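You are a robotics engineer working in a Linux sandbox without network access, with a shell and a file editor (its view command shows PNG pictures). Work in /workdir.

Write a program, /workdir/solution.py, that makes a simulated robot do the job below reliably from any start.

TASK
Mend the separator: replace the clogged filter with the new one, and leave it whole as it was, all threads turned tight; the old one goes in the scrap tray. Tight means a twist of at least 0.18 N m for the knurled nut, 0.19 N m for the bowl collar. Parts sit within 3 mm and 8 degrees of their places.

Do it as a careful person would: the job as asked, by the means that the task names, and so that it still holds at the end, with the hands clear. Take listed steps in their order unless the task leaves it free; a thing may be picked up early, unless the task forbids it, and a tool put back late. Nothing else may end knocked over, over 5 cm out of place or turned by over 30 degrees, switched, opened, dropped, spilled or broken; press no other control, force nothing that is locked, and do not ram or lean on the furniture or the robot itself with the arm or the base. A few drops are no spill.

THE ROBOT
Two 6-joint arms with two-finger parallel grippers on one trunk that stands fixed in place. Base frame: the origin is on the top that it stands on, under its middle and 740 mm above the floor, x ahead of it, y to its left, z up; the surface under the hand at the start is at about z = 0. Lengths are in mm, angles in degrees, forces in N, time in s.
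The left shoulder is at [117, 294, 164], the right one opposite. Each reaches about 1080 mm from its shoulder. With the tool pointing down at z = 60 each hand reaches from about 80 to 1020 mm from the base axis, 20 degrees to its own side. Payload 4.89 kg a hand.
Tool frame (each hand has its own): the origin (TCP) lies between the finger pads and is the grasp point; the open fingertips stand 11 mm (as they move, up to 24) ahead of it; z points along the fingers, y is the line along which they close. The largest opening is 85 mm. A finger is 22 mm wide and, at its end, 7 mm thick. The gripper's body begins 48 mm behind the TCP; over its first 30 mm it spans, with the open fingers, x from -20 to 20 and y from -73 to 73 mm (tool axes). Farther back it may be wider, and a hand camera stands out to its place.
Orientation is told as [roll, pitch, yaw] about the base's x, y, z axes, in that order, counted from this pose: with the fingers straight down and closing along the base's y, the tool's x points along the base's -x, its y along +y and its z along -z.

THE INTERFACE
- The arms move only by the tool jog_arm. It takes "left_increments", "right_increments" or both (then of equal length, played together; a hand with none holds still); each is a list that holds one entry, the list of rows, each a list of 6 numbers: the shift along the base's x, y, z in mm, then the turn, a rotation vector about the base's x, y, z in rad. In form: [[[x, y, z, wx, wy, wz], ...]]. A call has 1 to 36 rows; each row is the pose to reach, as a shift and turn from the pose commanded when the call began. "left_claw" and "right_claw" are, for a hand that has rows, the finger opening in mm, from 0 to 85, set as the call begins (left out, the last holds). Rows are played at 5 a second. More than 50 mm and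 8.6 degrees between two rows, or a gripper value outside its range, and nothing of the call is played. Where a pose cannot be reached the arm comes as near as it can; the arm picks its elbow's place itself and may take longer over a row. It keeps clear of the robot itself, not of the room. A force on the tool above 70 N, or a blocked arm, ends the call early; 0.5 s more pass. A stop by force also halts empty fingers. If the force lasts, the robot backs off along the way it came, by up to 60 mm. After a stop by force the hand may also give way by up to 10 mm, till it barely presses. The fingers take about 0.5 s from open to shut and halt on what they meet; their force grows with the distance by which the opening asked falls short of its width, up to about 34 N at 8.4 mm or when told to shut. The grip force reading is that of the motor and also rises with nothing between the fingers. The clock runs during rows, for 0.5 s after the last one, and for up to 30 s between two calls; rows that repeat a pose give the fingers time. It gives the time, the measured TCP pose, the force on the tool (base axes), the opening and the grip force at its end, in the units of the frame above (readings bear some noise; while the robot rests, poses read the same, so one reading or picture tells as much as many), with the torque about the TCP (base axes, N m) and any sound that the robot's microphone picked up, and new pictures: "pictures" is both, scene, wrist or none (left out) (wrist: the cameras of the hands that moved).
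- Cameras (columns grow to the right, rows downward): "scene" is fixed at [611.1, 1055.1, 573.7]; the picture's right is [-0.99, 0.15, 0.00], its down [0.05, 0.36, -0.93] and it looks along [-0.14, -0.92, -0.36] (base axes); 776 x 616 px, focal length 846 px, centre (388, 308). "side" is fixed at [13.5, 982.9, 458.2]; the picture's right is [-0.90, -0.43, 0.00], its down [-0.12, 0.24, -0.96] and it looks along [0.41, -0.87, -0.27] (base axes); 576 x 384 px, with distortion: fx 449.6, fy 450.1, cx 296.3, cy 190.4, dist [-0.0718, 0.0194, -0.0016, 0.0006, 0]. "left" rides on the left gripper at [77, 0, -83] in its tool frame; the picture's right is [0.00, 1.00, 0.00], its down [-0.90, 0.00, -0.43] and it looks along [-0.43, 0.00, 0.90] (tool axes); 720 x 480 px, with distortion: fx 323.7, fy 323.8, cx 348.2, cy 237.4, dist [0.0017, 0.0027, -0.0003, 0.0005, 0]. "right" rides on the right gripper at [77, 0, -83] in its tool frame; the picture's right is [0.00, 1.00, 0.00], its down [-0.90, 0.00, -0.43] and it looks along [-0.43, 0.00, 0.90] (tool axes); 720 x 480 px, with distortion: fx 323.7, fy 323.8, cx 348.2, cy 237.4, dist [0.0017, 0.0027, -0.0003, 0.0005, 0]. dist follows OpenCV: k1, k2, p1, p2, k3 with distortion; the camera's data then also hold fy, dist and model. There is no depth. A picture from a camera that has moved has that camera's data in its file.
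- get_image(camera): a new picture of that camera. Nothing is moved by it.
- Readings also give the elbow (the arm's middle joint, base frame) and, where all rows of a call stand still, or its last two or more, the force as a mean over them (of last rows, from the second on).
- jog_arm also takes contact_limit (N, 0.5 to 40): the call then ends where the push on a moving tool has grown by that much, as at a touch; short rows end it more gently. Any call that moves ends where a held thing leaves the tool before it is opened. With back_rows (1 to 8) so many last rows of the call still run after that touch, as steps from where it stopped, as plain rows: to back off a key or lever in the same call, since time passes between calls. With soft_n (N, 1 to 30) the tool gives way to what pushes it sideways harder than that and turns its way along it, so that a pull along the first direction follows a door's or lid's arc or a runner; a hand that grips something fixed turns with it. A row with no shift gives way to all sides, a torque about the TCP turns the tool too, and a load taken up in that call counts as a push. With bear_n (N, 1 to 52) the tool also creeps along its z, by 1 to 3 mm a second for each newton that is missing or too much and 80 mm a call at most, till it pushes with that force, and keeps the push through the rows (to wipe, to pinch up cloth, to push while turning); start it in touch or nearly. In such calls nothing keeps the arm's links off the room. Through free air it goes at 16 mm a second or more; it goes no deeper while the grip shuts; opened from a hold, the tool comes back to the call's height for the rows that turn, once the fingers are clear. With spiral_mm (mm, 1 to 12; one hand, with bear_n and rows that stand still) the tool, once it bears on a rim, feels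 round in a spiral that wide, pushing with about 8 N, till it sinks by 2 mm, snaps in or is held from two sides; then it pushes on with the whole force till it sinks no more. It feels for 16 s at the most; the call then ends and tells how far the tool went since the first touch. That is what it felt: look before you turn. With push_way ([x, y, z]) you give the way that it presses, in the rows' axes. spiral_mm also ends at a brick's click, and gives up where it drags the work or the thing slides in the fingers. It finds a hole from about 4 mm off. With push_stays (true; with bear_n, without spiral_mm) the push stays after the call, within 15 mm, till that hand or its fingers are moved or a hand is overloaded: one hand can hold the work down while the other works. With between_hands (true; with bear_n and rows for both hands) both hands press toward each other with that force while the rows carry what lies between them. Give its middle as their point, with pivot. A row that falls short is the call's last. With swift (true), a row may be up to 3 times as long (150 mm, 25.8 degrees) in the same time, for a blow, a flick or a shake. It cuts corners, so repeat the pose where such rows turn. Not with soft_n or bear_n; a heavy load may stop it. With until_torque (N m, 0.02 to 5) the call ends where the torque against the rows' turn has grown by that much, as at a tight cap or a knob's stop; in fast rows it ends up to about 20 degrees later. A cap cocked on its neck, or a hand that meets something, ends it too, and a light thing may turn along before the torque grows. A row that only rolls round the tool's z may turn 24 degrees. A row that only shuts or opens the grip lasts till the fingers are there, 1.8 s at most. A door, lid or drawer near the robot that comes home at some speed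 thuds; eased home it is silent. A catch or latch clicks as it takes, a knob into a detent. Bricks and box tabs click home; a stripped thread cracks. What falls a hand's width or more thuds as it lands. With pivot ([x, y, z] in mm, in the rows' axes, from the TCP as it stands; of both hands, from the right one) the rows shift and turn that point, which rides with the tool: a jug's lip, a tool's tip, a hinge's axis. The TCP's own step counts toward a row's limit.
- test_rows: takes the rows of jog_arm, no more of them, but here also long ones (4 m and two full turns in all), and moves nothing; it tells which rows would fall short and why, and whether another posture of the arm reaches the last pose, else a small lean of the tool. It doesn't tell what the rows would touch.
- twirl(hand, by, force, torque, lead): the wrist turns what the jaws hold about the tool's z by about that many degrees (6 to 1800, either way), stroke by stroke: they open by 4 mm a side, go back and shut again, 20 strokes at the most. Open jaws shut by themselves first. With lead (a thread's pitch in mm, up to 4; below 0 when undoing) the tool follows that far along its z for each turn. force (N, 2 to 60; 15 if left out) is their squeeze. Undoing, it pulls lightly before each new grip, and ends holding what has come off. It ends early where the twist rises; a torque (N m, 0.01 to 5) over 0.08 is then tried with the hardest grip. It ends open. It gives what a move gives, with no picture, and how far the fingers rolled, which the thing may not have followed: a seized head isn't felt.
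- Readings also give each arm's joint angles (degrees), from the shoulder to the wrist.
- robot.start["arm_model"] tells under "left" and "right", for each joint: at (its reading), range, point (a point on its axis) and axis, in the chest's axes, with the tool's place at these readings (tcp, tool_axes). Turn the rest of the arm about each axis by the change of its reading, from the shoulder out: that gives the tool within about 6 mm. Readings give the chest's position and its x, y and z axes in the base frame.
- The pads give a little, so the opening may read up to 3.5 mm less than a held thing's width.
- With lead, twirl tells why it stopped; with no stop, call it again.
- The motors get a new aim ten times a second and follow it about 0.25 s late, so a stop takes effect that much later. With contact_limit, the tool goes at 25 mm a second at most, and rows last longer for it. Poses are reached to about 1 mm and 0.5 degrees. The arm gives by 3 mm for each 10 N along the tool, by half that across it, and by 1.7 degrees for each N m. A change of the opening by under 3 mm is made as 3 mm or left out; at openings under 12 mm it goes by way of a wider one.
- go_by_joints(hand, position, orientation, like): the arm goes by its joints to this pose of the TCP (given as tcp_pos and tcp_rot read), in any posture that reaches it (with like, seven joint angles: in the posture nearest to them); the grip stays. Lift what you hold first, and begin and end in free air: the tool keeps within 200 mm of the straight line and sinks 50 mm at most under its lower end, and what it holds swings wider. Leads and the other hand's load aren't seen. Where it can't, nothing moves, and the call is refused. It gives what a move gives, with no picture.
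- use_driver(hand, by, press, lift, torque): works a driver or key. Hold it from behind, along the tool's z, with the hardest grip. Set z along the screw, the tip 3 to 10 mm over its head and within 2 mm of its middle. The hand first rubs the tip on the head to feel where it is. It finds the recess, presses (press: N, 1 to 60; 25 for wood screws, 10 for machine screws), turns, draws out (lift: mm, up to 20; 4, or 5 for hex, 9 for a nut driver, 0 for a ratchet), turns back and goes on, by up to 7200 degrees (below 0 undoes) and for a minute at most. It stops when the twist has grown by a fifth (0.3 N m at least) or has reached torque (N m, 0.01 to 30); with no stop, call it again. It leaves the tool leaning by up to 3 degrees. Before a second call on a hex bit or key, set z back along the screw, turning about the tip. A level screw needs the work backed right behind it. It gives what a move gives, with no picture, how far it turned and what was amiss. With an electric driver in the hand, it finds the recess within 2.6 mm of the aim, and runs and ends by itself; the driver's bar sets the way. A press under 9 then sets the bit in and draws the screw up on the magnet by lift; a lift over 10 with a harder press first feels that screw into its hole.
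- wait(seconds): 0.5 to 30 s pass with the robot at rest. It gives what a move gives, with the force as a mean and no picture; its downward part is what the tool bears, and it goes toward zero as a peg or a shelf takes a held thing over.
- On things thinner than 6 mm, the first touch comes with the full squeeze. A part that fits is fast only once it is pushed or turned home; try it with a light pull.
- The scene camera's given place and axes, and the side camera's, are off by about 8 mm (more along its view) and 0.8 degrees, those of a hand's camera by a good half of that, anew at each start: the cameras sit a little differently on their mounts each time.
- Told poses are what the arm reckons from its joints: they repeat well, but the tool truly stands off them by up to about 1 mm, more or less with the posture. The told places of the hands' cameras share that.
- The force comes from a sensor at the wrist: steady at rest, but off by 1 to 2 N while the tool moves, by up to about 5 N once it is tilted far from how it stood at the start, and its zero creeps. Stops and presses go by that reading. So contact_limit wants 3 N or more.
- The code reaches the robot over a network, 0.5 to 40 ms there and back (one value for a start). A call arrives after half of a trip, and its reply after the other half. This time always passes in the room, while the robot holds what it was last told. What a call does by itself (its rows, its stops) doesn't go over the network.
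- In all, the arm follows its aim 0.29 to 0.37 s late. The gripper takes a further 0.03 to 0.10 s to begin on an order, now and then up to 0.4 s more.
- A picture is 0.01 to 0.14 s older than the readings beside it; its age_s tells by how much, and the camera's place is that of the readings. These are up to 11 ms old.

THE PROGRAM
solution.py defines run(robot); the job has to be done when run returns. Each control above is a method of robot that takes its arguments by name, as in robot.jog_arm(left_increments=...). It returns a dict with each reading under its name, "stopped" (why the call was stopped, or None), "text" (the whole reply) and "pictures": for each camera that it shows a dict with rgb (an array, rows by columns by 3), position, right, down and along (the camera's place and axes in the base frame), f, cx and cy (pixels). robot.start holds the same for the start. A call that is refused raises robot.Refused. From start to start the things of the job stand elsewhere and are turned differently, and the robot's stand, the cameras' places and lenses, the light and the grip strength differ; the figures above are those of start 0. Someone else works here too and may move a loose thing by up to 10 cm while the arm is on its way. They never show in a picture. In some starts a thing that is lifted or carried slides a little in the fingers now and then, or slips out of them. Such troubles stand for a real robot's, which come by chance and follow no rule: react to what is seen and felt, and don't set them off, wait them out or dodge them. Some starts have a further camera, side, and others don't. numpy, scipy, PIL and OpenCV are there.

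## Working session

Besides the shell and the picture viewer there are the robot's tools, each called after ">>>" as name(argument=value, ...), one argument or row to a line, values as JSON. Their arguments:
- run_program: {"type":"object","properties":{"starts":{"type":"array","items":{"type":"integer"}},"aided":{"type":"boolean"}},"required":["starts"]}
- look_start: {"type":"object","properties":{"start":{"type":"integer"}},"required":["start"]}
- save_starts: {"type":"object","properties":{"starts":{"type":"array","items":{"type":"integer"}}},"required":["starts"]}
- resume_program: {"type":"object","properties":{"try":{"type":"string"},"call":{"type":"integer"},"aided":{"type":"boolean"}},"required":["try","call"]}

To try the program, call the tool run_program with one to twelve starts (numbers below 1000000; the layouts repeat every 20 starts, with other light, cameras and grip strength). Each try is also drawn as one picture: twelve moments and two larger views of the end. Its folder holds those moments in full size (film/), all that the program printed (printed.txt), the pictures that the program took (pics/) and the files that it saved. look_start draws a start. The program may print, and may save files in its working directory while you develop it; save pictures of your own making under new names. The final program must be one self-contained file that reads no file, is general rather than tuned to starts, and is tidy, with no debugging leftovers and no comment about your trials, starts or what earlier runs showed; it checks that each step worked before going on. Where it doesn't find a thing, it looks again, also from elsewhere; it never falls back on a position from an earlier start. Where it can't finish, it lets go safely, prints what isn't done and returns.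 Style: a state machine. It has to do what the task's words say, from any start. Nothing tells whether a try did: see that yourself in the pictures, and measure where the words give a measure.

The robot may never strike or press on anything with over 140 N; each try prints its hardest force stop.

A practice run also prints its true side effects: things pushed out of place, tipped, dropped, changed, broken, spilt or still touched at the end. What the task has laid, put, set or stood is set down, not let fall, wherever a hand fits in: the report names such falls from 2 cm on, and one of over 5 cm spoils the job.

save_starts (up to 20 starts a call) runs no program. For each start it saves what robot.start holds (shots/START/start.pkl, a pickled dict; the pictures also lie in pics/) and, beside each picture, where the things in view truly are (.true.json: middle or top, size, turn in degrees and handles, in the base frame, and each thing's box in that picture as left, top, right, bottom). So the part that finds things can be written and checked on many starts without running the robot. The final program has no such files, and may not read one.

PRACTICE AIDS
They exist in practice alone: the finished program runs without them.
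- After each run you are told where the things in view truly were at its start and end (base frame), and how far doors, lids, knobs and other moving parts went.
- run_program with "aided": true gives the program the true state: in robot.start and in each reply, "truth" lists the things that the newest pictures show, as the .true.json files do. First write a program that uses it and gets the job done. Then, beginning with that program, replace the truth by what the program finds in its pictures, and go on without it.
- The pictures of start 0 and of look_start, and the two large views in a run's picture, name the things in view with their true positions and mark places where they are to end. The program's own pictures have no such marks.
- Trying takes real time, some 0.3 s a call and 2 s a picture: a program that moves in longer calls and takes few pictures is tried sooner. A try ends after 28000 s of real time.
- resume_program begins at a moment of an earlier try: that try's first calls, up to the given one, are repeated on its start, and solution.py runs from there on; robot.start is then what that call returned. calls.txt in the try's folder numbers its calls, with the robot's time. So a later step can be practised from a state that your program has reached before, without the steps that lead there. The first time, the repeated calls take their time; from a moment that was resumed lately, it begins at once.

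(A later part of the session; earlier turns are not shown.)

View /workdir/v.png

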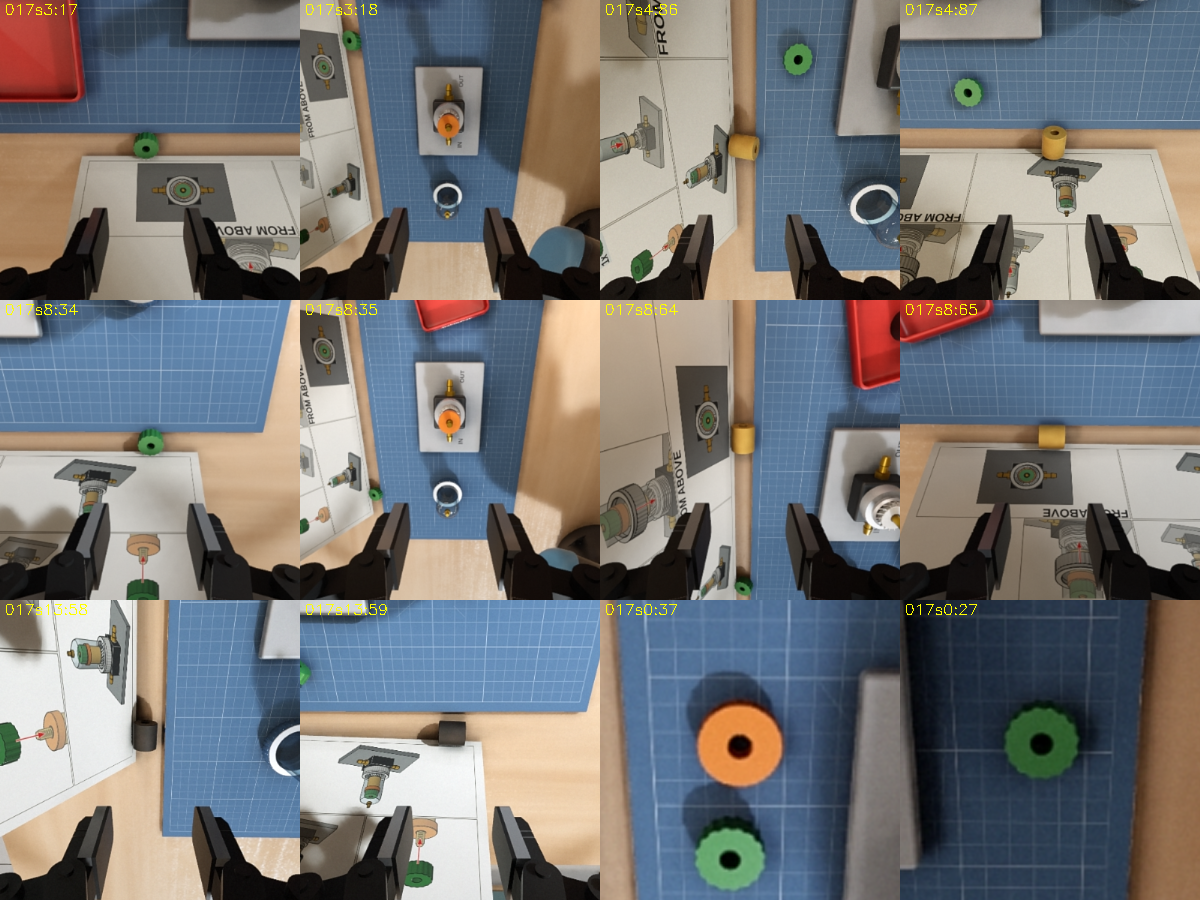

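```bash
cd /workdir && ls && wc -l src/*.py && cat mk.sh && cat src/a_geometry.py src/b_vision.py
```

```text
__pycache__
data
dev
layouts.txt
m_left.png
m_right.png
m_scene.png
mk.sh
pics
runs
shots
solution.py
src
src_016
start0
v.png
v2.png
  131 src/a_geometry.py
  292 src/b_vision.py
  127 src/c_places.py
  269 src/d_arm.py
  404 src/e_bench.py
  303 src/f_job.py
 1526 total
#!/bin/sh
# mk.sh [d [hookfile]]
cat /workdir/src/*.py > /workdir/solution.py
if [ -n "$1" ]; then
  if [ -n "$2" ]; then sed "/^#HOOKS/r $2" /workdir/dev/debug.py >> /workdir/solution.py; else cat /workdir/dev/debug.py >> /workdir/solution.py; fi
fi
python3 -m py_compile /workdir/solution.py && wc -l /workdir/solution.py
"""Replace the clogged filter of an airbrush water separator.

The right hand does the work and sees with its own camera; the left one is parked.
The job is a state machine (see Job.STATES): undo the collar, lift off the bowl with the
collar, take off the nut, the baffle disc and the old filter, and build it up again in
the leaflet's order with the new filter.  Lengths are in mm, angles in degrees.
"""
from collections import Counter
from dataclasses import dataclass
from itertools import product

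import cv2
import numpy as np
from scipy.spatial.transform import Rotation

UP = np.array([0.0, 0.0, 1.0])
TOOL_DOWN = np.diag([-1.0, 1.0, -1.0])

# Heights above the table.
BOARD_Z = 8.0
TRAY_FLOOR_Z = 12.0
PLATE_Z = 22.0
TRAY_RIM_Z = 30.0
STEM_TOP = 127.0


@dataclass(frozen=True)
class Part:
    """A round part.  Its foot is the middle of its underside."""
    name: str
    colour: str
    tiers: tuple            # cylinders (radius, from, to), measured up from the foot
    seat: float = 0.0       # height of the foot in the whole separator
    hole: float = 0.0       # radius of the bore
    grip: float = 0.0       # height of the TCP over the foot when it is held
    width: float = 0.0      # width between the pads when it is held

    @property
    def height(self):
        return max(t[2] for t in self.tiers)

    @property
    def radius(self):
        return max(t[0] for t in self.tiers)

    @property
    def middle(self):
        """Height of the middle of what the camera sees of it."""
        return (self.tiers[0][1] + self.height) / 2


OLD = Part("clogged filter", "soot", ((12.8, 1.0, 28.0),), 76.0, 4.3, 31.0, 26.0)
NEW = Part("new filter", "bronze", ((12.8, 1.0, 28.0),), 76.0, 4.3, 31.0, 26.0)
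BAFFLE = Part("baffle disc", "orange", ((15.2, 1.0, 9.0),), 104.0, 4.4, 25.0, 30.5)
NUT = Part("knurled nut", "green", ((13.1, 0.7, 12.3),), 113.0, 4.2, 25.0, 26.6)
# The bowl is clear.  What the camera sees of it is the brass drain, and the collar that goes with it.
BOWL = Part("bowl", "brass", ((4.9, 78.5, 84.0), (2.9, 84.0, 91.0)), 62.5, 0.0, 56.0, 42.0)
HUNG_BOWL = Part("bowl", "brass", ((28.2, -10.0, 8.5), *BOWL.tiers), hole=21.8)
STOOD_BOWL = Part("bowl", "brass", ((28.2, 0.0, 18.5), *BOWL.tiers), hole=21.8)
BOWL_BODY = ((28.5, 0.0, 19.0), (21.5, 19.0, 48.0), (21.5, 48.0, 78.5), (5.0, 78.5, 91.0))
STEM = Part("stem", "brass", ((3.8, 119.0, 125.4), (3.05, 125.4, STEM_TOP)))
BARE_STEM = Part("stem", "brass", ((3.8, 80.0, 125.4),))


def unit(v):
    v = np.asarray(v, float)
    return v / np.maximum(np.linalg.norm(v, axis=-1, keepdims=True), 1e-9)


def turn(rotvec):
    return Rotation.from_rotvec(rotvec).as_matrix()


def tool_axes(angles):
    """The tool's axes, as columns, for [roll, pitch, yaw]."""
    return Rotation.from_euler("xyz", angles, degrees=True).as_matrix() @ TOOL_DOWN


def tool_angles(axes):
    """[roll, pitch, yaw] for the tool's axes, with the yaw in the wrist's range."""
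    m = axes @ TOOL_DOWN
    roll, pitch, yaw = np.degrees(np.arctan2([m[2, 1], -m[2, 0], m[1, 0]], [m[2, 2], np.hypot(*m[2, 1:]), m[0, 0]]))
    return np.array([roll, pitch, (yaw + 135) % 360 - 135])


def upright(xy, z, yaw=0.0):
    """A tool pose with the fingers straight down."""
    return np.array([xy[0], xy[1], z, 0.0, 0.0, yaw])


def heading(yaw):
    return np.array([np.cos(np.radians(yaw)), np.sin(np.radians(yaw))])


def at(xy, z):
    return np.array([xy[0], xy[1], z], float)


def apart(a, b):
    return float(np.hypot(a[0] - b[0], a[1] - b[1]))


def across(axis):
    """Two unit vectors square to `axis` and to each other."""
    first = unit(np.cross(axis, np.eye(3)[np.argmin(np.abs(axis))]))
    return first, np.cross(axis, first)


@dataclass
class Pose:
    foot: np.ndarray
    axis: np.ndarray
    support: float = 0.0    # share of the outline that edges in the pictures bear out

    @property
    def tilt(self):
        return float(np.degrees(np.arccos(np.clip(self.axis[2], -1, 1))))

    def point(self, height):
        return self.foot + height * self.axis

    def flipped(self, part):
        """The same place for a part that is alike at both ends."""
        return Pose(self.point(part.height), -self.axis, self.support)

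    def base(self, part):
        """The point under a part's middle, level with its lowest edge."""
        lowest = min(self.foot[2], self.point(part.height)[2]) - part.width / 2 * np.sin(np.radians(self.tilt))
        return at(self.point(part.height / 2), lowest)


# ---------------------------------------------------------------------------- vision

BOARD_TINT = np.array([0.60, 0.785, 1.0])
# Hue from, hue to, and the saturations between which a pixel comes to count.
COLOURS = {
    "blue": (185.0, 240.0, 0.12, 0.20),
    "red": (-25.0, 13.0, 0.41, 0.49),
    "orange": (10.0, 32.0, 0.36, 0.58),
    "bronze": (27.0, 50.0, 0.45, 0.65),
    "brass": (28.0, 65.0, 0.24, 0.32),
    "green": (63.0, 172.0, 0.14, 0.24),
    "brown": (5.0, 45.0, 0.08, 0.20),
}


def ramp(x, width):
    return np.clip(0.5 + x / width, 0.0, 1.0)


class View:
    """A picture of the hand camera, with the camera's mount and colour cast corrected."""

    def __init__(self, picture, mount=None, gains=(1.0, 1.0, 1.0)):
        self.picture = picture
        left, _, right = np.linalg.svd(np.array([picture[k] for k in ("right", "down", "along")]).T)
        self.told_axes = left @ right
        self.matrix = np.array([[picture["f"], 0, picture["cx"]],
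                                [0, picture.get("fy", picture["f"]), picture["cy"]], [0, 0, 1]], float)
        self.dist = np.array(picture.get("dist", np.zeros(5)), float)
        self.remount(np.zeros(6) if mount is None else mount)
        rgb = picture["rgb"].astype(np.float32) * (np.float32(gains) / 255)
        self.rgb = np.clip(cv2.GaussianBlur(rgb, (0, 0), 0.7), 0, 1)
        self.hsv = cv2.cvtColor(self.rgb, cv2.COLOR_RGB2HSV)
        self.lab = cv2.cvtColor(self.rgb, cv2.COLOR_RGB2Lab) * np.float32([0.7, 1.0, 1.0])
        self.maps = {}

    def remount(self, mount):
        self.eye = np.asarray(self.picture["position"], float) + self.told_axes @ mount[:3]
        self.axes = self.told_axes @ turn(mount[3:])

    def project(self, points):
        q = (np.asarray(points, float) - self.eye) @ self.axes
        depth = np.maximum(q[..., 2], 1.0)
        x, y = np.clip(q[..., 0] / depth, -3, 3), np.clip(q[..., 1] / depth, -3, 3)
        k1, k2, p1, p2, k3 = self.dist
        r2 = x * x + y * y
        radial = 1 + r2 * (k1 + r2 * (k2 + r2 * k3))
        u = x * radial + 2 * p1 * x * y + p2 * (r2 + 2 * x * x)
        v = y * radial + 2 * p2 * x * y + p1 * (r2 + 2 * y * y)
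        return np.stack([u, v], -1) * np.diag(self.matrix)[:2] + self.matrix[:2, 2]

    def rays(self, pixels):
        flat = cv2.undistortPoints(np.reshape(pixels, (-1, 1, 2)).astype(float), self.matrix, self.dist)
        return np.c_[flat[:, 0], np.ones(len(flat))] @ self.axes.T

    def on_level(self, pixels, z):
        rays = self.rays(pixels)
        return self.eye + rays * ((z - self.eye[2]) / np.minimum(rays[:, 2:], -1e-3))

    def sees(self, pixels, margin=3):
        rows, cols = self.rgb.shape[:2]
        u, v = pixels[..., 0], pixels[..., 1]
        return (u > margin) & (u < cols - 1 - margin) & (v > margin) & (v < rows - 1 - margin)

    @staticmethod
    def sample(image, pixels):
        return cv2.remap(image, pixels.astype(np.float32), None, cv2.INTER_LINEAR)

    def colour(self, name):
        """How well each pixel has the named colour, 0 to 1."""
        if name not in self.maps:
            hue, sat, val = cv2.split(self.hsv)
            if name == "soot":
                score = ramp(0.40 - val, 0.12) * (0.4 + 0.6 * self.colour("brown"))
                score = score * (1 - self.colour("blue")) * (1 - self.colour("red")) * ramp(0.6 - sat, 0.15)
            else:
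                low, high, pale, full = COLOURS[name]
                off = np.abs((hue - (low + high) / 2 + 180) % 360 - 180)
                score = ramp((high - low) / 2 - off, 4.0) * ramp(sat - (pale + full) / 2, full - pale)
                score = score * ramp(val - 0.07, 0.04)
                if name == "brass":
                    score = np.maximum(score, ramp(val - 0.92, 0.04) * ramp(sat - 0.1, 0.06) * (off < 25))
            self.maps[name] = score.astype(np.float32)
        return self.maps[name]


def white_balance(view):
    """Channel gains that give the work board its known tint."""
    board = view.rgb[view.colour("blue") > 0.9]
    if len(board) < 3000:
        return np.ones(3)
    lit = board[board[:, 2] >= np.median(board[:, 2])]
    gains = BOARD_TINT / np.median(lit / lit[:, 2:], axis=0)
    green = np.clip(gains[1] / np.sqrt(gains[0] * gains[2]), 0.92, 1.08)
    warm = np.clip(np.sqrt(gains[0] / gains[2]), 0.94, 1.06) ** 0.5
    return np.array([warm, green, 1 / warm])


def outline(part, pose, eye):
    """Points and tangents on the edges of a part that can be seen from `eye`."""
    axis, sight = pose.axis, eye - pose.foot
    level = sight @ axis
    reach = np.linalg.norm(sight - level * axis)
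    near = unit(sight - level * axis) if reach > 1e-6 else across(axis)[0]
    side = np.cross(axis, near)
    points, tangents = [], []

    def arc(radius, height, half):
        count = max(3, int(half / np.pi * (14 + 2.2 * radius)))
        angle = ((np.arange(count) + 0.5) / count * 2 - 1)[:, None] * half
        points.append(pose.point(height) + radius * (np.cos(angle) * near + np.sin(angle) * side))
        tangents.append(np.cos(angle) * side - np.sin(angle) * near)

    for radius, low, high in part.tiers:
        half = np.arccos(min(1.0, radius / max(reach, 1e-6)))
        for height, facing in ((high, level > high), (low, level < low)):
            if facing:
                arc(radius, height, np.pi)
                if 0 < part.hole < radius and abs(level - height) > 0.4 * reach:
                    arc(part.hole, height, np.pi)
            elif half > 0.3 and part is not STEM:
                arc(radius, height, half)
        if half > 0.3:
            heights = np.linspace(low, high, int((high - low) / 2.5) + 3)[1:-1, None]
            for sign in (1, -1):
                points.append(pose.point(heights) + radius * (np.cos(half) * near + sign * np.sin(half) * side))
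                tangents.append(np.tile(axis, (len(heights), 1)))
    points, tangents = np.vstack(points), np.vstack(tangents)
    if len(part.tiers) > 1:
        way = points[:, None] + unit(eye - points)[:, None] * np.arange(0.5, 30, 0.7)[:, None] - pose.foot
        height = way @ axis
        radial = np.linalg.norm(way - height[..., None] * axis, axis=-1)
        hidden = np.any([(radial < r - 0.1) & (height > a) & (height < b) for r, a, b in part.tiers], (0, 2))
        points, tangents = points[~hidden], tangents[~hidden]
    return points, tangents


def find_edges(view, points, tangents, reach):
    """For each model point the strongest colour edge across it, within `reach` pixels."""
    pixels = view.project(points)
    along = unit(view.project(points + 0.2 * tangents) - pixels)
    normals = np.c_[-along[:, 1], along[:, 0]]
    steps = np.arange(-reach - 1.0, reach + 1.01, 0.5)
    line = pixels[:, None] + steps[None, :, None] * normals[:, None]
    profile = sum(view.sample(view.lab, line + k * along[:, None]) for k in (-0.8, 0.0, 0.8)) / 3
    slope = np.linalg.norm(profile[:, 2:] - profile[:, :-2], axis=-1)
    steps = steps[1:-1]
    peak = (slope[:, 1:-1] >= slope[:, :-2]) & (slope[:, 1:-1] >= slope[:, 2:])
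    merit = peak * slope[:, 1:-1] * np.exp(-0.5 * (steps[1:-1] / (0.8 * reach)) ** 2)
    best, rows = merit.argmax(1) + 1, np.arange(len(points))
    before, top, after = (slope[rows, best + k] for k in (-1, 0, 1))
    shift = steps[best] + 0.25 * (before - after) / np.minimum(before - 2 * top + after, -1e-6)
    weight = np.clip((top - 1.0) / 4.0, 0, 1) * (merit.max(1) > 0) * view.sees(pixels, reach + 2)
    return pixels + np.clip(shift, -reach, reach)[:, None] * normals, normals, weight


def adjust(state, sigmas, place, part, views, reaches):
    """Robust least squares of `state` on edges.  `place(state)` gives the part's pose and may
    remount the views; `sigmas` are the spreads of the prior about the first state."""
    first, state = np.array(state, float), np.array(state, float)
    sigmas = np.array(sigmas, float)
    for reach in reaches:
        pose = place(state)
        frame = np.array([*across(pose.axis), pose.axis])
        matches = []
        for view in views:
            points, tangents = outline(part, pose, view.eye)
            matches.append((points - pose.foot, *find_edges(view, points, tangents, reach)))

        def misses(s):
            moved = place(s)
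            spin = turn(np.cross(frame[2], moved.axis))
            return np.concatenate([((v.project(moved.foot + m[0] @ spin.T) - m[1]) * m[2]).sum(1)
                                   for v, m in zip(views, matches)])

        strength = np.concatenate([m[3] for m in matches])
        miss = misses(state)
        nudges = np.diag(np.minimum(sigmas, 1.0) * 1e-2)
        slopes = np.array([(misses(state + n) - miss) / n.sum() for n in nudges]).T
        step = np.zeros(len(state))
        for scale in (0.6 * reach, 0.35 * reach, 0.25 * reach, 0.25 * reach):
            weight = strength / (1 + ((miss + slopes @ step) / scale) ** 2)
            step = np.linalg.solve(slopes.T @ (slopes * weight[:, None]) + np.diag(sigmas ** -2),
                                   -slopes.T @ (miss * weight) - (state - first) * sigmas ** -2)
        state = state + step
    borne = np.minimum(2 * strength, 1) * (np.abs(misses(state)) < 1.2)
    shares = [float(b.mean()) for b in np.split(borne, np.cumsum([len(m[0]) for m in matches])[:-1])]
    return state, shares


def fit(views, part, pose, shifts, tilts=(), reaches=(7, 5, 3, 2, 2)):
    """Refine a pose.  `shifts` and `tilts` list what may change, as (direction, spread)."""
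    ways = np.array([way for way, _ in (*shifts, *tilts)], float)
    n = len(shifts)

    def place(state):
        axis = turn(np.radians(state[n:] @ ways[n:])) @ pose.axis
        return Pose(pose.point(part.middle) + state[:n] @ ways[:n] - part.middle * axis, axis)

    sigmas = [spread for _, spread in (*shifts, *tilts)]
    state, shares = adjust(np.zeros(len(ways)), sigmas, place, part, views, reaches)
    result = place(state)
    result.support = min(shares)
    return result


LEVEL = (((1, 0, 0), 5.0), ((0, 1, 0), 5.0))
ANY_WAY = (*LEVEL, ((0, 0, 1), 5.0))


def silhouette(view, part, pose):
    """Pixels inside the picture of a part, and pixels just round it."""
    first, second = across(pose.axis)
    angle = np.linspace(0, 2 * np.pi, 24, endpoint=False)[:, None]
    ring = np.cos(angle) * first + np.sin(angle) * second
    hulls = [view.project(np.vstack([pose.point(low) + r * ring, pose.point(high) + r * ring]))
             for r, low, high in part.tiers]
    corner = np.floor(np.vstack(hulls).min(0)) - 8
    size = np.minimum(np.ceil(np.vstack(hulls).max(0) - corner).astype(int) + 8, 600)
    body = np.zeros(size[::-1], np.uint8)
    for hull in hulls:
        cv2.fillConvexPoly(body, cv2.convexHull(np.int32(np.round((hull - corner) * 8))), 1, shift=3)
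    rim = cv2.dilate(body, cv2.getStructuringElement(cv2.MORPH_ELLIPSE, (9, 9))) - body
    return (np.argwhere(body)[:, ::-1] + corner).astype(int), (np.argwhere(rim)[:, ::-1] + corner).astype(int)


def match(view, members, reach):
    """The shift in pixels, up to `reach`, at which (part, pose) pairs fit their colours best."""
    total = 0
    for part, pose in members:
        inside, rim = silhouette(view, part, pose)
        low, high = rim.min(0), rim.max(0) + 1
        kernel = np.zeros((high - low)[::-1], np.float32)
        kernel[tuple((inside - low).T[::-1])] = 1 / len(inside)
        kernel[tuple((rim - low).T[::-1])] = -0.7 / len(rim)
        cols, rows = np.meshgrid(*(np.arange(a - reach, b + reach) for a, b in zip(low, high)))
        window = view.sample(view.colour(part.colour), np.dstack([cols, rows]))
        total = total + cv2.matchTemplate(window, kernel, cv2.TM_CCORR) / len(members)
    _, score, _, where = cv2.minMaxLoc(total)
    return np.array(where, float) - reach, score


def slide(view, pose, height, shift):
    """The pose moved level so that its point at `height` moves by `shift` in the picture."""
    point = pose.point(height)
    return Pose(pose.foot + view.on_level(view.project(point) + shift, point[2])[0] - point, pose.axis)


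def sight(view, part, pose, reach, beside=()):
    """A part within `reach` pixels of a pose, at that pose's height and lean, or None.
    `beside` lists (part, pose) pairs that stand with it."""
    pose = slide(view, pose, part.middle, match(view, [(part, pose), *beside], reach)[0])
    if beside:
        pose = slide(view, pose, part.middle, match(view, [(part, pose)], 6)[0])
    tries = [fit([view], part, slide(view, pose, part.middle, start), LEVEL, reaches=(3, 2, 2))
             for start in ((0, 0), (0, 4), (0, -4), (4, 0), (-4, 0))]
    best = max(tries, key=lambda p: p.support + 0.5 * likeness(view, part, p))
    return best if best.support > 0.45 and likeness(view, part, best) > 0.3 else None


def likeness(view, part, pose):
    return match(view, [(part, pose)], 0)[1]


MOUNT_SPREAD = np.array([4.0, 4.0, 4.0, 0.008, 0.008, 0.008])


def calibrate(views, sightings):
    """The camera's true seat on the hand and the separator's axis, from views of the drain."""
    pixels = [v.project(s.point(BOWL.middle)) for v, s in zip(views, sightings)]
    sigmas = np.r_[50.0, 50.0, MOUNT_SPREAD]

    def place(state):
        for view in views:
            view.remount(state[2:])
        return Pose(at(state, BOWL.seat), UP)

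    def misses(state):
        point = place(state).point(BOWL.middle)
        return np.concatenate([v.project(point) - p for v, p in zip(views, pixels)])

    first = np.r_[np.mean([s.foot[:2] for s in sightings], axis=0), np.zeros(6)]
    state = first.copy()
    for scale in (10.0, 3.0, 1.5, 1.0, 1.0):
        miss = misses(state)
        slopes = np.array([(misses(state + n) - miss) / n.sum() for n in np.diag(sigmas * 1e-3)]).T
        weight = 1 / (1 + (miss / scale) ** 2) / 0.3 ** 2
        state = state + np.linalg.solve(slopes.T @ (slopes * weight[:, None]) + np.diag(sigmas ** -2),
                                        -slopes.T @ (miss * weight) - (state - first) * sigmas ** -2)
    return state[2:], state[:2], np.linalg.norm(misses(state).reshape(-1, 2), axis=1)
```

```bash
cd /workdir && cat src/c_places.py src/d_arm.py
```

```text
# A plan of the table: a grid of points that pictures are sampled on.
CELL = 2.0
PLAN = np.dstack(np.meshgrid(np.arange(-40, 700, CELL), np.arange(-440, 560, CELL), indexing="ij"))


def plan_pixels(view, z):
    return view.project(np.dstack([PLAN, np.full(PLAN.shape[:2], z)]))


def plan_of(view, colour, z):
    """A colour map of the picture, laid out on the level `z`."""
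    return view.sample(view.colour(colour), plan_pixels(view, z))


@dataclass
class Box:
    """Something oblong on the table, seen from above."""
    centre: np.ndarray
    yaw: float
    size: tuple
    top: float

    def depth(self, xy):
        """How far points lie inside its edge."""
        offset = np.asarray(xy)[..., :2] - self.centre
        return np.minimum(self.size[0] / 2 - np.abs(offset @ heading(self.yaw)),
                          self.size[1] / 2 - np.abs(offset @ heading(self.yaw + 90)))


def find_box(inside, around, size, top, least):
    """The oblong of `size` that is fullest of the plan `inside` and ringed by `around`, or None."""
    half = int((np.hypot(*size) / 2 + 12) / CELL)
    grid = np.dstack(np.mgrid[-half:half + 1, -half:half + 1]) * CELL

    def best_at(yaw):
        depth = Box(np.zeros(2), yaw, size, top).depth(grid)
        body, ring = ramp(depth, CELL), ramp(-depth, CELL) * ramp(depth + 10, CELL)
        score = sum(cv2.filter2D(plan, -1, np.float32(kernel / kernel.sum()), borderType=cv2.BORDER_CONSTANT)
                    for plan, kernel in ((inside, body), (around, ring))) / 2
        cell = np.unravel_index(score.argmax(), score.shape)
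        return float(score[cell]), yaw, cell

    _, yaw, _ = max(map(best_at, np.arange(-90.0, 90.0, 10.0)))
    _, yaw, _ = max(map(best_at, yaw + np.arange(-4.0, 5.0, 4.0)))
    score, yaw, cell = max(map(best_at, yaw + np.arange(-2.0, 2.1, 1.0)))
    return Box(PLAN[cell].copy(), yaw, size, top) if score > least else None


def find_board(view):
    blue = plan_of(view, "blue", BOARD_Z)
    return find_box(blue, 1 - blue, (280.0, 580.0), BOARD_Z, 0.72)


def find_plate(view, board):
    blue, red = plan_of(view, "blue", PLATE_Z), plan_of(view, "red", PLATE_Z)
    return find_box(np.float32((1 - blue) * (1 - red) * (board.depth(PLAN) > 0)), blue, (110.0, 150.0), PLATE_Z, 0.75)


def find_tray(view):
    red = plan_of(view, "red", TRAY_RIM_Z - 2)
    return find_box(red, 1 - red, (100.0, 90.0), TRAY_RIM_Z, 0.75)


def patches(view, part, z, allowed):
    """Points on the level `z` with a lone patch of the part's colour and size, the best first."""
    reach = np.linalg.norm(np.mgrid[-16:17, -16:17], axis=0) * CELL
    disc, ring = reach <= 0.85 * part.radius, (reach > part.radius + 6) & (reach < part.radius + 14)
    score = cv2.filter2D(plan_of(view, part.colour, z), -1, np.float32(disc / disc.sum() - ring / ring.sum()))
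    clear_of_fingers = plan_pixels(view, z)[..., 1] < view.matrix[1, 2] + 50
    score = cv2.GaussianBlur(score, (0, 0), 1.0) * (allowed & clear_of_fingers)
    peaks = np.argwhere((score > 0.2) & (score == cv2.dilate(score, np.ones((15, 15), np.uint8))))
    return [at(PLAN[i, j], z) for i, j in sorted(peaks, key=lambda cell: -score[tuple(cell)])]


def is_bare(view, board, xy, radius):
    """Whether a picture shows nothing but the board within `radius` of a place."""
    blue = cv2.blur(plan_of(view, "blue", BOARD_Z), (7, 7))
    return blue[(np.linalg.norm(PLAN - xy, axis=-1) < radius) & (board.depth(PLAN) > 10)].min() > 0.3


def crossing(eyes, points):
    """The point nearest to the lines from `eyes` through `points`."""
    squares = [np.eye(3) - np.outer(*[unit(point - eye)] * 2) for eye, point in zip(eyes, points)]
    return np.linalg.solve(sum(squares), sum(s @ eye for s, eye in zip(squares, eyes)))


def leaning(lean, way):
    """An axis that leans by so many degrees toward a heading."""
    return at(np.sin(np.radians(lean)) * heading(way), np.cos(np.radians(lean)))


def merit(views, part, pose):
    return pose.support + 0.5 * np.mean([likeness(view, part, pose) for view in views])


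def fit_loosely(views, part, pose):
    return fit(views, part, pose, ANY_WAY, [(way, 12.0) for way in across(pose.axis)])


def fit_ring(views, part, point):
    """The pose of a ring whose middle or upper face is near a point, however it stands, leans or lies."""
    axes = [UP] + [leaning(lean, way) for lean, ways in ((25, range(0, 360, 60)), (55, range(0, 360, 60)),
                                                         (90, range(0, 180, 30))) for way in ways]
    tries = [fit_loosely(views, part, Pose(point - sunk * UP - part.middle * axis, axis))
             for axis in axes for sunk in (0.0, part.height - part.middle)]
    best = fit_loosely(views, part, max(tries, key=lambda pose: merit(views, part, pose)))
    return best if best.axis[2] >= 0 else best.flipped(part)


def fit_bowl(views, point):
    """The pose of the bowl whose drain is near a point."""
    axes = [UP] + [leaning(lean, way) for lean in (12, 25, 45, 70, 97) for way in range(0, 360, 15)]
    tries = [fit_loosely(views, STOOD_BOWL, Pose(point - BOWL.middle * axis, axis)) for axis in axes]
    return fit_loosely(views, STOOD_BOWL, max(tries, key=lambda pose: pose.support))


def fit_on_stem(views, part, hub):
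    """The pose of a part that is on the stem, at any height, or None."""
    heights = np.arange(part.seat - 1, STEM_TOP + 2, 2.5)
    seeds = sorted((Pose(at(hub, z), UP) for z in heights), key=lambda pose: -merit(views, part, pose))
    shifts = (((1, 0, 0), 1.0), ((0, 1, 0), 1.0), ((0, 0, 1), 3.0))
    tries = [fit(views, part, pose, shifts, reaches=(4, 3, 2, 2)) for pose in seeds[:5]]
    best = max(tries, key=lambda pose: merit(views, part, pose))
    alike = min(likeness(view, part, best) for view in views)
    return best if best.support > 0.5 and alike > 0.3 and apart(best.foot, hub) < 4 else None


# ------------------------------------------------------------------------------- arm

class Trouble(Exception):
    """A step cannot be finished."""


class Dropped(Exception):
    """What the hand held has left it."""


class Arm:
    """One arm.  A pose is [x, y, z, roll, pitch, yaw]; the yaw is not wrapped."""

    def __init__(self, robot, side):
        self.robot, self.side, self.reply = robot, side, robot.start
        self.aim = self.measured(0.0)
        self.holding = False
        self.tare = self.force[2]

    def read(self, name):
        return np.array(self.reply[f"{self.side}_{name}"], float)

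    def measured(self, near_yaw=None):
        pose = np.r_[self.read("tcp_pos"), self.read("tcp_rot")]
        near_yaw = self.aim[5] if near_yaw is None else near_yaw
        pose[5] = near_yaw + (pose[5] - near_yaw + 180) % 360 - 180
        return pose

    @property
    def opening(self):
        return float(self.read("grip_width"))

    @property
    def force(self):
        return self.read("mean force" if f"{self.side}_mean force" in self.reply else "ft_force")

    @property
    def load(self):
        """How much harder the tool is pulled down than when it was last free, N."""
        return self.tare - self.force[2]

    def rows(self, poses):
        back = tool_axes(self.aim[3:]).T
        rows = [[*(p[:3] - self.aim[:3]), *Rotation.from_matrix(tool_axes(p[3:]) @ back).as_rotvec()] for p in poses]
        return {f"{self.side}_increments": [np.array(rows).tolist()]}

    def play(self, poses, claw=None, **options):
        """Go through the poses.  False if the arm was stopped on the way."""
        if claw is not None:
            options[f"{self.side}_claw"] = float(claw)
        for first in range(0, len(poses), 36):
            part = poses[first:first + 36]
            self.reply = self.robot.jog_arm(**self.rows(part), **options)
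            stopped, short = bool(self.reply["stopped"]), "out of reach" in self.reply["text"]
            self.aim = self.measured((self.aim[5] + part[-1][5]) / 2) if stopped or short else part[-1].copy()
            if self.holding and (self.opening < 5 or "left the" in (self.reply["stopped"] or "")):
                raise Dropped("the part has slipped from the fingers")
            if stopped:
                return False
            if short:
                raise Trouble(f"the {self.side} arm cannot reach a pose")
        return True

    def line(self, goals, step=40.0, angle=8.0):
        """Poses on straight lines through the goals."""
        poses, start = [], self.aim
        for goal in goals:
            change = goal - start
            count = int(np.ceil(max(np.linalg.norm(change[:3]) / step, np.abs(change[3:]).sum() / angle, 1e-3)))
            poses += [start + change * (k + 1) / count for k in range(count)] + [goal]
            start = goal
        return poses

    def move(self, *goals, step=40.0, **options):
        if not self.play(self.line(goals, step), **options):
            raise Trouble(f"the {self.side} arm was stopped: {self.reply['stopped']}")

    def feel(self, goal, limit=4.0, step=2.0):
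        """Go slowly to a pose.  True if something was touched on the way."""
        return not self.play(self.line([goal], step), contact_limit=limit)

    def rest(self, **options):
        self.play([self.aim] * 3, **options)

    def open_fingers(self, opening):
        self.holding = False
        self.rest(claw=min(opening, 85.0))
        self.tare = self.force[2]

    def shut_fingers(self, width):
        """True if the fingers have shut on something of that width."""
        self.rest(claw=0.0)
        return abs(self.opening - width) < 3

    def can_reach(self, goals):
        poses = self.line(goals, 150.0, 60.0)
        return "every row is in reach" in self.robot.test_rows(**self.rows(poses))["text"]

    def picture(self):
        """A picture at rest in free air; later moves count from where the tool truly is."""
        self.rest(pictures="wrist")
        self.aim, self.tare = self.measured(), self.force[2]
        return self.reply["pictures"][self.side]

    def twist_at(self, pose, hub):
        """Step to a pose and read the torque on the tool about the upright through `hub`, N m."""
        self.play([pose] * 3)
        lever = self.read("tcp_pos") - at(hub, 0)
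        return float(self.read("torque")[2] + np.cross(lever, self.force)[2] / 1000)


def backed(pose, distance):
    """A tool pose drawn back along the fingers."""
    return pose - np.r_[distance * tool_axes(pose[3:])[:, 2], 0.0, 0.0, 0.0]


def raised(pose, height):
    return pose + np.array([0.0, 0.0, height, 0.0, 0.0, 0.0])


# ------------------------------------------------------------------- grips and room

SLACK = 15.0            # the open fingers stand this much wider than a part
PAD = 14.0              # the middle of the pads' hold lies this far ahead of the TCP
PITCHES = (-48.0, 58.0)  # between these the wrist stays off the table


def fingertips(opening):
    """The corners of the fingertips in tool axes."""
    ahead = 24 - 13 * (opening / 85) ** 2
    return np.array([(x, y * (opening / 2 + 7), ahead) for x in (-11, 11) for y in (-1, 1)])


def hand_spheres(opening):
    """The hand as spheres (x, y, z, radius) in tool axes; the first 24 are the pads."""
    half, ahead = opening / 2, fingertips(opening)[0, 2]
    sides = [(x, half + 3.5, ahead - back, 3.5) for x in (-7.5, 0, 7.5) for back in (3.5, 10, 17, 25)]
    sides += [(0, half + 12, -14, 12), (0, half + 15, -38, 15), (0, 28 + 0.6 * half, -62, 20)]
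    body = [(0, 0, -68, 20), (0, 0, -102, 40), (0, 0, -145, 46), (0, 0, -190, 50), (0, 0, -242, 60),
            (77, 0, -83, 26), (52, 0, -112, 20), (-44, 0, -112, 27)]
    return np.array([(x, sign * y, z, r) for x, y, z, r in sides for sign in (1, -1)] + body, float)


def slab(xy, yaw, size, top):
    return (xy[0], xy[1], yaw, size[0] / 2, size[1] / 2, 0.0, top)


def post(xy, radius, top):
    return (xy[0], xy[1], 0.0, 0.0, 0.0, radius, top)


def posts_of(part, pose):
    """Posts that stand for a part, however it lies."""
    lean = np.sin(np.radians(pose.tilt))
    ends = [(pose.point(height), radius) for radius, *heights in (BOWL_BODY if part is BOWL else part.tiers)
            for height in heights]
    return [post(point, radius, point[2] + radius * lean) for point, radius in ends]


def distances(points, solids):
    """From each point to each upright solid (x, y, yaw, half length, half width, rounding, top)."""
    dx, dy = points[:, :1] - solids[:, 0], points[:, 1:2] - solids[:, 1]
    cos, sin = heading(solids[:, 2])
    beside = np.hypot(np.maximum(np.abs(dx * cos + dy * sin) - solids[:, 3], 0),
                      np.maximum(np.abs(dy * cos - dx * sin) - solids[:, 4], 0)) - solids[:, 5]
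    return np.hypot(np.maximum(beside, 0), np.maximum(points[:, 2:] - solids[:, 6], 0))


def clearance(pose, opening, solids):
    """The least gap between the hand and the solids, leaving out a floor just under the pads."""
    axes, spheres = tool_axes(pose[3:]), hand_spheres(opening)
    gaps = distances(pose[:3] + spheres[:, :3] @ axes.T, solids) - spheres[:, 3:]
    gaps[:24, solids[:, 6] < pose[2] + (fingertips(opening) @ axes[2]).min() - 0.5] = np.inf
    return float(gaps.min())


@dataclass
class Reach:
    """A tool pose to choose from."""
    tool: np.ndarray
    opening: float
    cost: float             # worth so many mm of room
    width: float = 0.0      # of what it grips


def holds(part, pose):
    """Ways for the pads to meet a loose part, as (point, closing direction, finger direction, width, cost):
    along its axis, aslant, across it, or by its end faces."""
    lies = pose.tilt > 50 and part is not BOWL
    level = unit(np.cross(UP, pose.axis)) if pose.tilt > 1 else np.array([0.0, 1.0, 0.0])
    for end in [pose, pose.flipped(part)] if lies else [pose]:
        middle = end.point(part.height / 2)
        for spin, lean in product(range(0, 360, 15), (0, 15, -15, 30, -30, -40, 50, 56, 90)):
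            closing = turn(np.radians(spin) * end.axis) @ level
            along = turn(np.radians(lean) * closing) @ -end.axis
            yield middle if lean == 90 else end.point(part.grip - PAD), closing, along, part.width, abs(lean) / 4
        for swing, aside in product((0, 20, -20), (0, 6, -6)) if lies else ():
            along = turn(np.radians(swing) * end.axis) @ np.cross(end.axis, unit(np.cross(end.axis, UP)))
            yield middle + aside * level, end.axis, along, part.height, 30 + abs(swing) / 10 + abs(aside) / 3


def grasps(part, pose):
    """The tool poses for these holds, with the fingertips clear of the floor; for tight places also
    with a narrower opening or a higher grip."""
    floor, top = pose.base(part)[2], max(solid[-1] for solid in posts_of(part, pose))
    for point, closing, along, width, cost in holds(part, pose):
        axes = np.array([np.cross(closing, along), closing, along]).T
        roll, pitch, yaw = tool_angles(axes)
        if abs(roll) < 35 and PITCHES[0] < pitch < PITCHES[1]:
            x, y, z = point - PAD * along
            z = max(z, floor + 1.5 - (fingertips(width) @ axes[2]).min())
            for slack, higher in product((SLACK, 7.0), (0.0, 5.0 if top - floor > 20 else 2.0)):
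                extra = abs(roll) / 8 + abs(yaw) / 200 + (SLACK - slack) * 0.8 + 6 * (higher > 0)
                yield Reach(np.array([x, y, z + higher, roll, pitch, yaw]), width + slack, cost + extra, width)


def lean_of(grip):
    """The pitch at which the tool holds a part upright; `grip` is the part's pose in tool axes."""
    return float(np.degrees(np.arctan2(grip.axis[0], -grip.axis[2]))) if abs(grip.axis[1]) < 0.5 else 90.0


def in_base(grip, tool):
    axes = tool_axes(tool[3:])
    return Pose(tool[:3] + axes @ grip.foot, axes @ grip.axis, grip.support)


def in_tool(pose, tool):
    axes = tool_axes(tool[3:])
    return Pose(axes.T @ (pose.foot - tool[:3]), axes.T @ pose.axis, pose.support)


def resting(part, grip, point, yaw):
    """The tool pose that rests a held part on a point: standing if the grip allows it, else lying."""
    lean = lean_of(grip)
    tool = np.array([0.0, 0.0, 0.0, 0.0, lean if abs(lean) < 65 else lean - np.copysign(90, lean), yaw])
    return tool + np.r_[point - in_base(grip, tool).base(part), 0.0, 0.0, 0.0]


@dataclass(frozen=True)
class Thread:
    """A threaded part and how the hand turns it."""
    name: str
    pitch: float
    travel: float           # degrees from tight to free
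    z: float                # height of the grip's middle when it is tight
    ahead: float            # how far that middle lies ahead of the TCP
    tilt: float             # lean of the fingers
    width: float
    sweep: tuple            # yaws between which a stroke turns
    stride: float           # degrees a row
    needed: float           # N m that count as tight
    goal: float             # N m that it is turned to
    watch: float            # N m that end a brisk stroke
    hard_seat: bool         # whether it has to be eased on to its seat

    def rise(self, undone):
        return self.pitch * float(np.clip(undone, 0, self.travel)) / 360

    def pose(self, hub, yaw, undone):
        """The tool pose on the part when it is undone by that many degrees."""
        return backed(np.r_[at(hub, self.z + self.rise(undone)), 0.0, -self.tilt, yaw], self.ahead)


COLLAR_THREAD = Thread(name="bowl collar", pitch=2.0, travel=1120.0, z=66.5, ahead=10.0, tilt=46.0, width=57.0,
                       sweep=(0.0, 120.0), stride=8.0, needed=0.19, goal=0.45, watch=0.55, hard_seat=True)
NUT_THREAD = Thread(name="knurled nut", pitch=1.25, travel=2140.0, z=137.0, ahead=0.0, tilt=0.0, width=26.4,
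                    sweep=(-90.0, 180.0), stride=15.0, needed=0.18, goal=0.31, watch=0.1, hard_seat=False)
```

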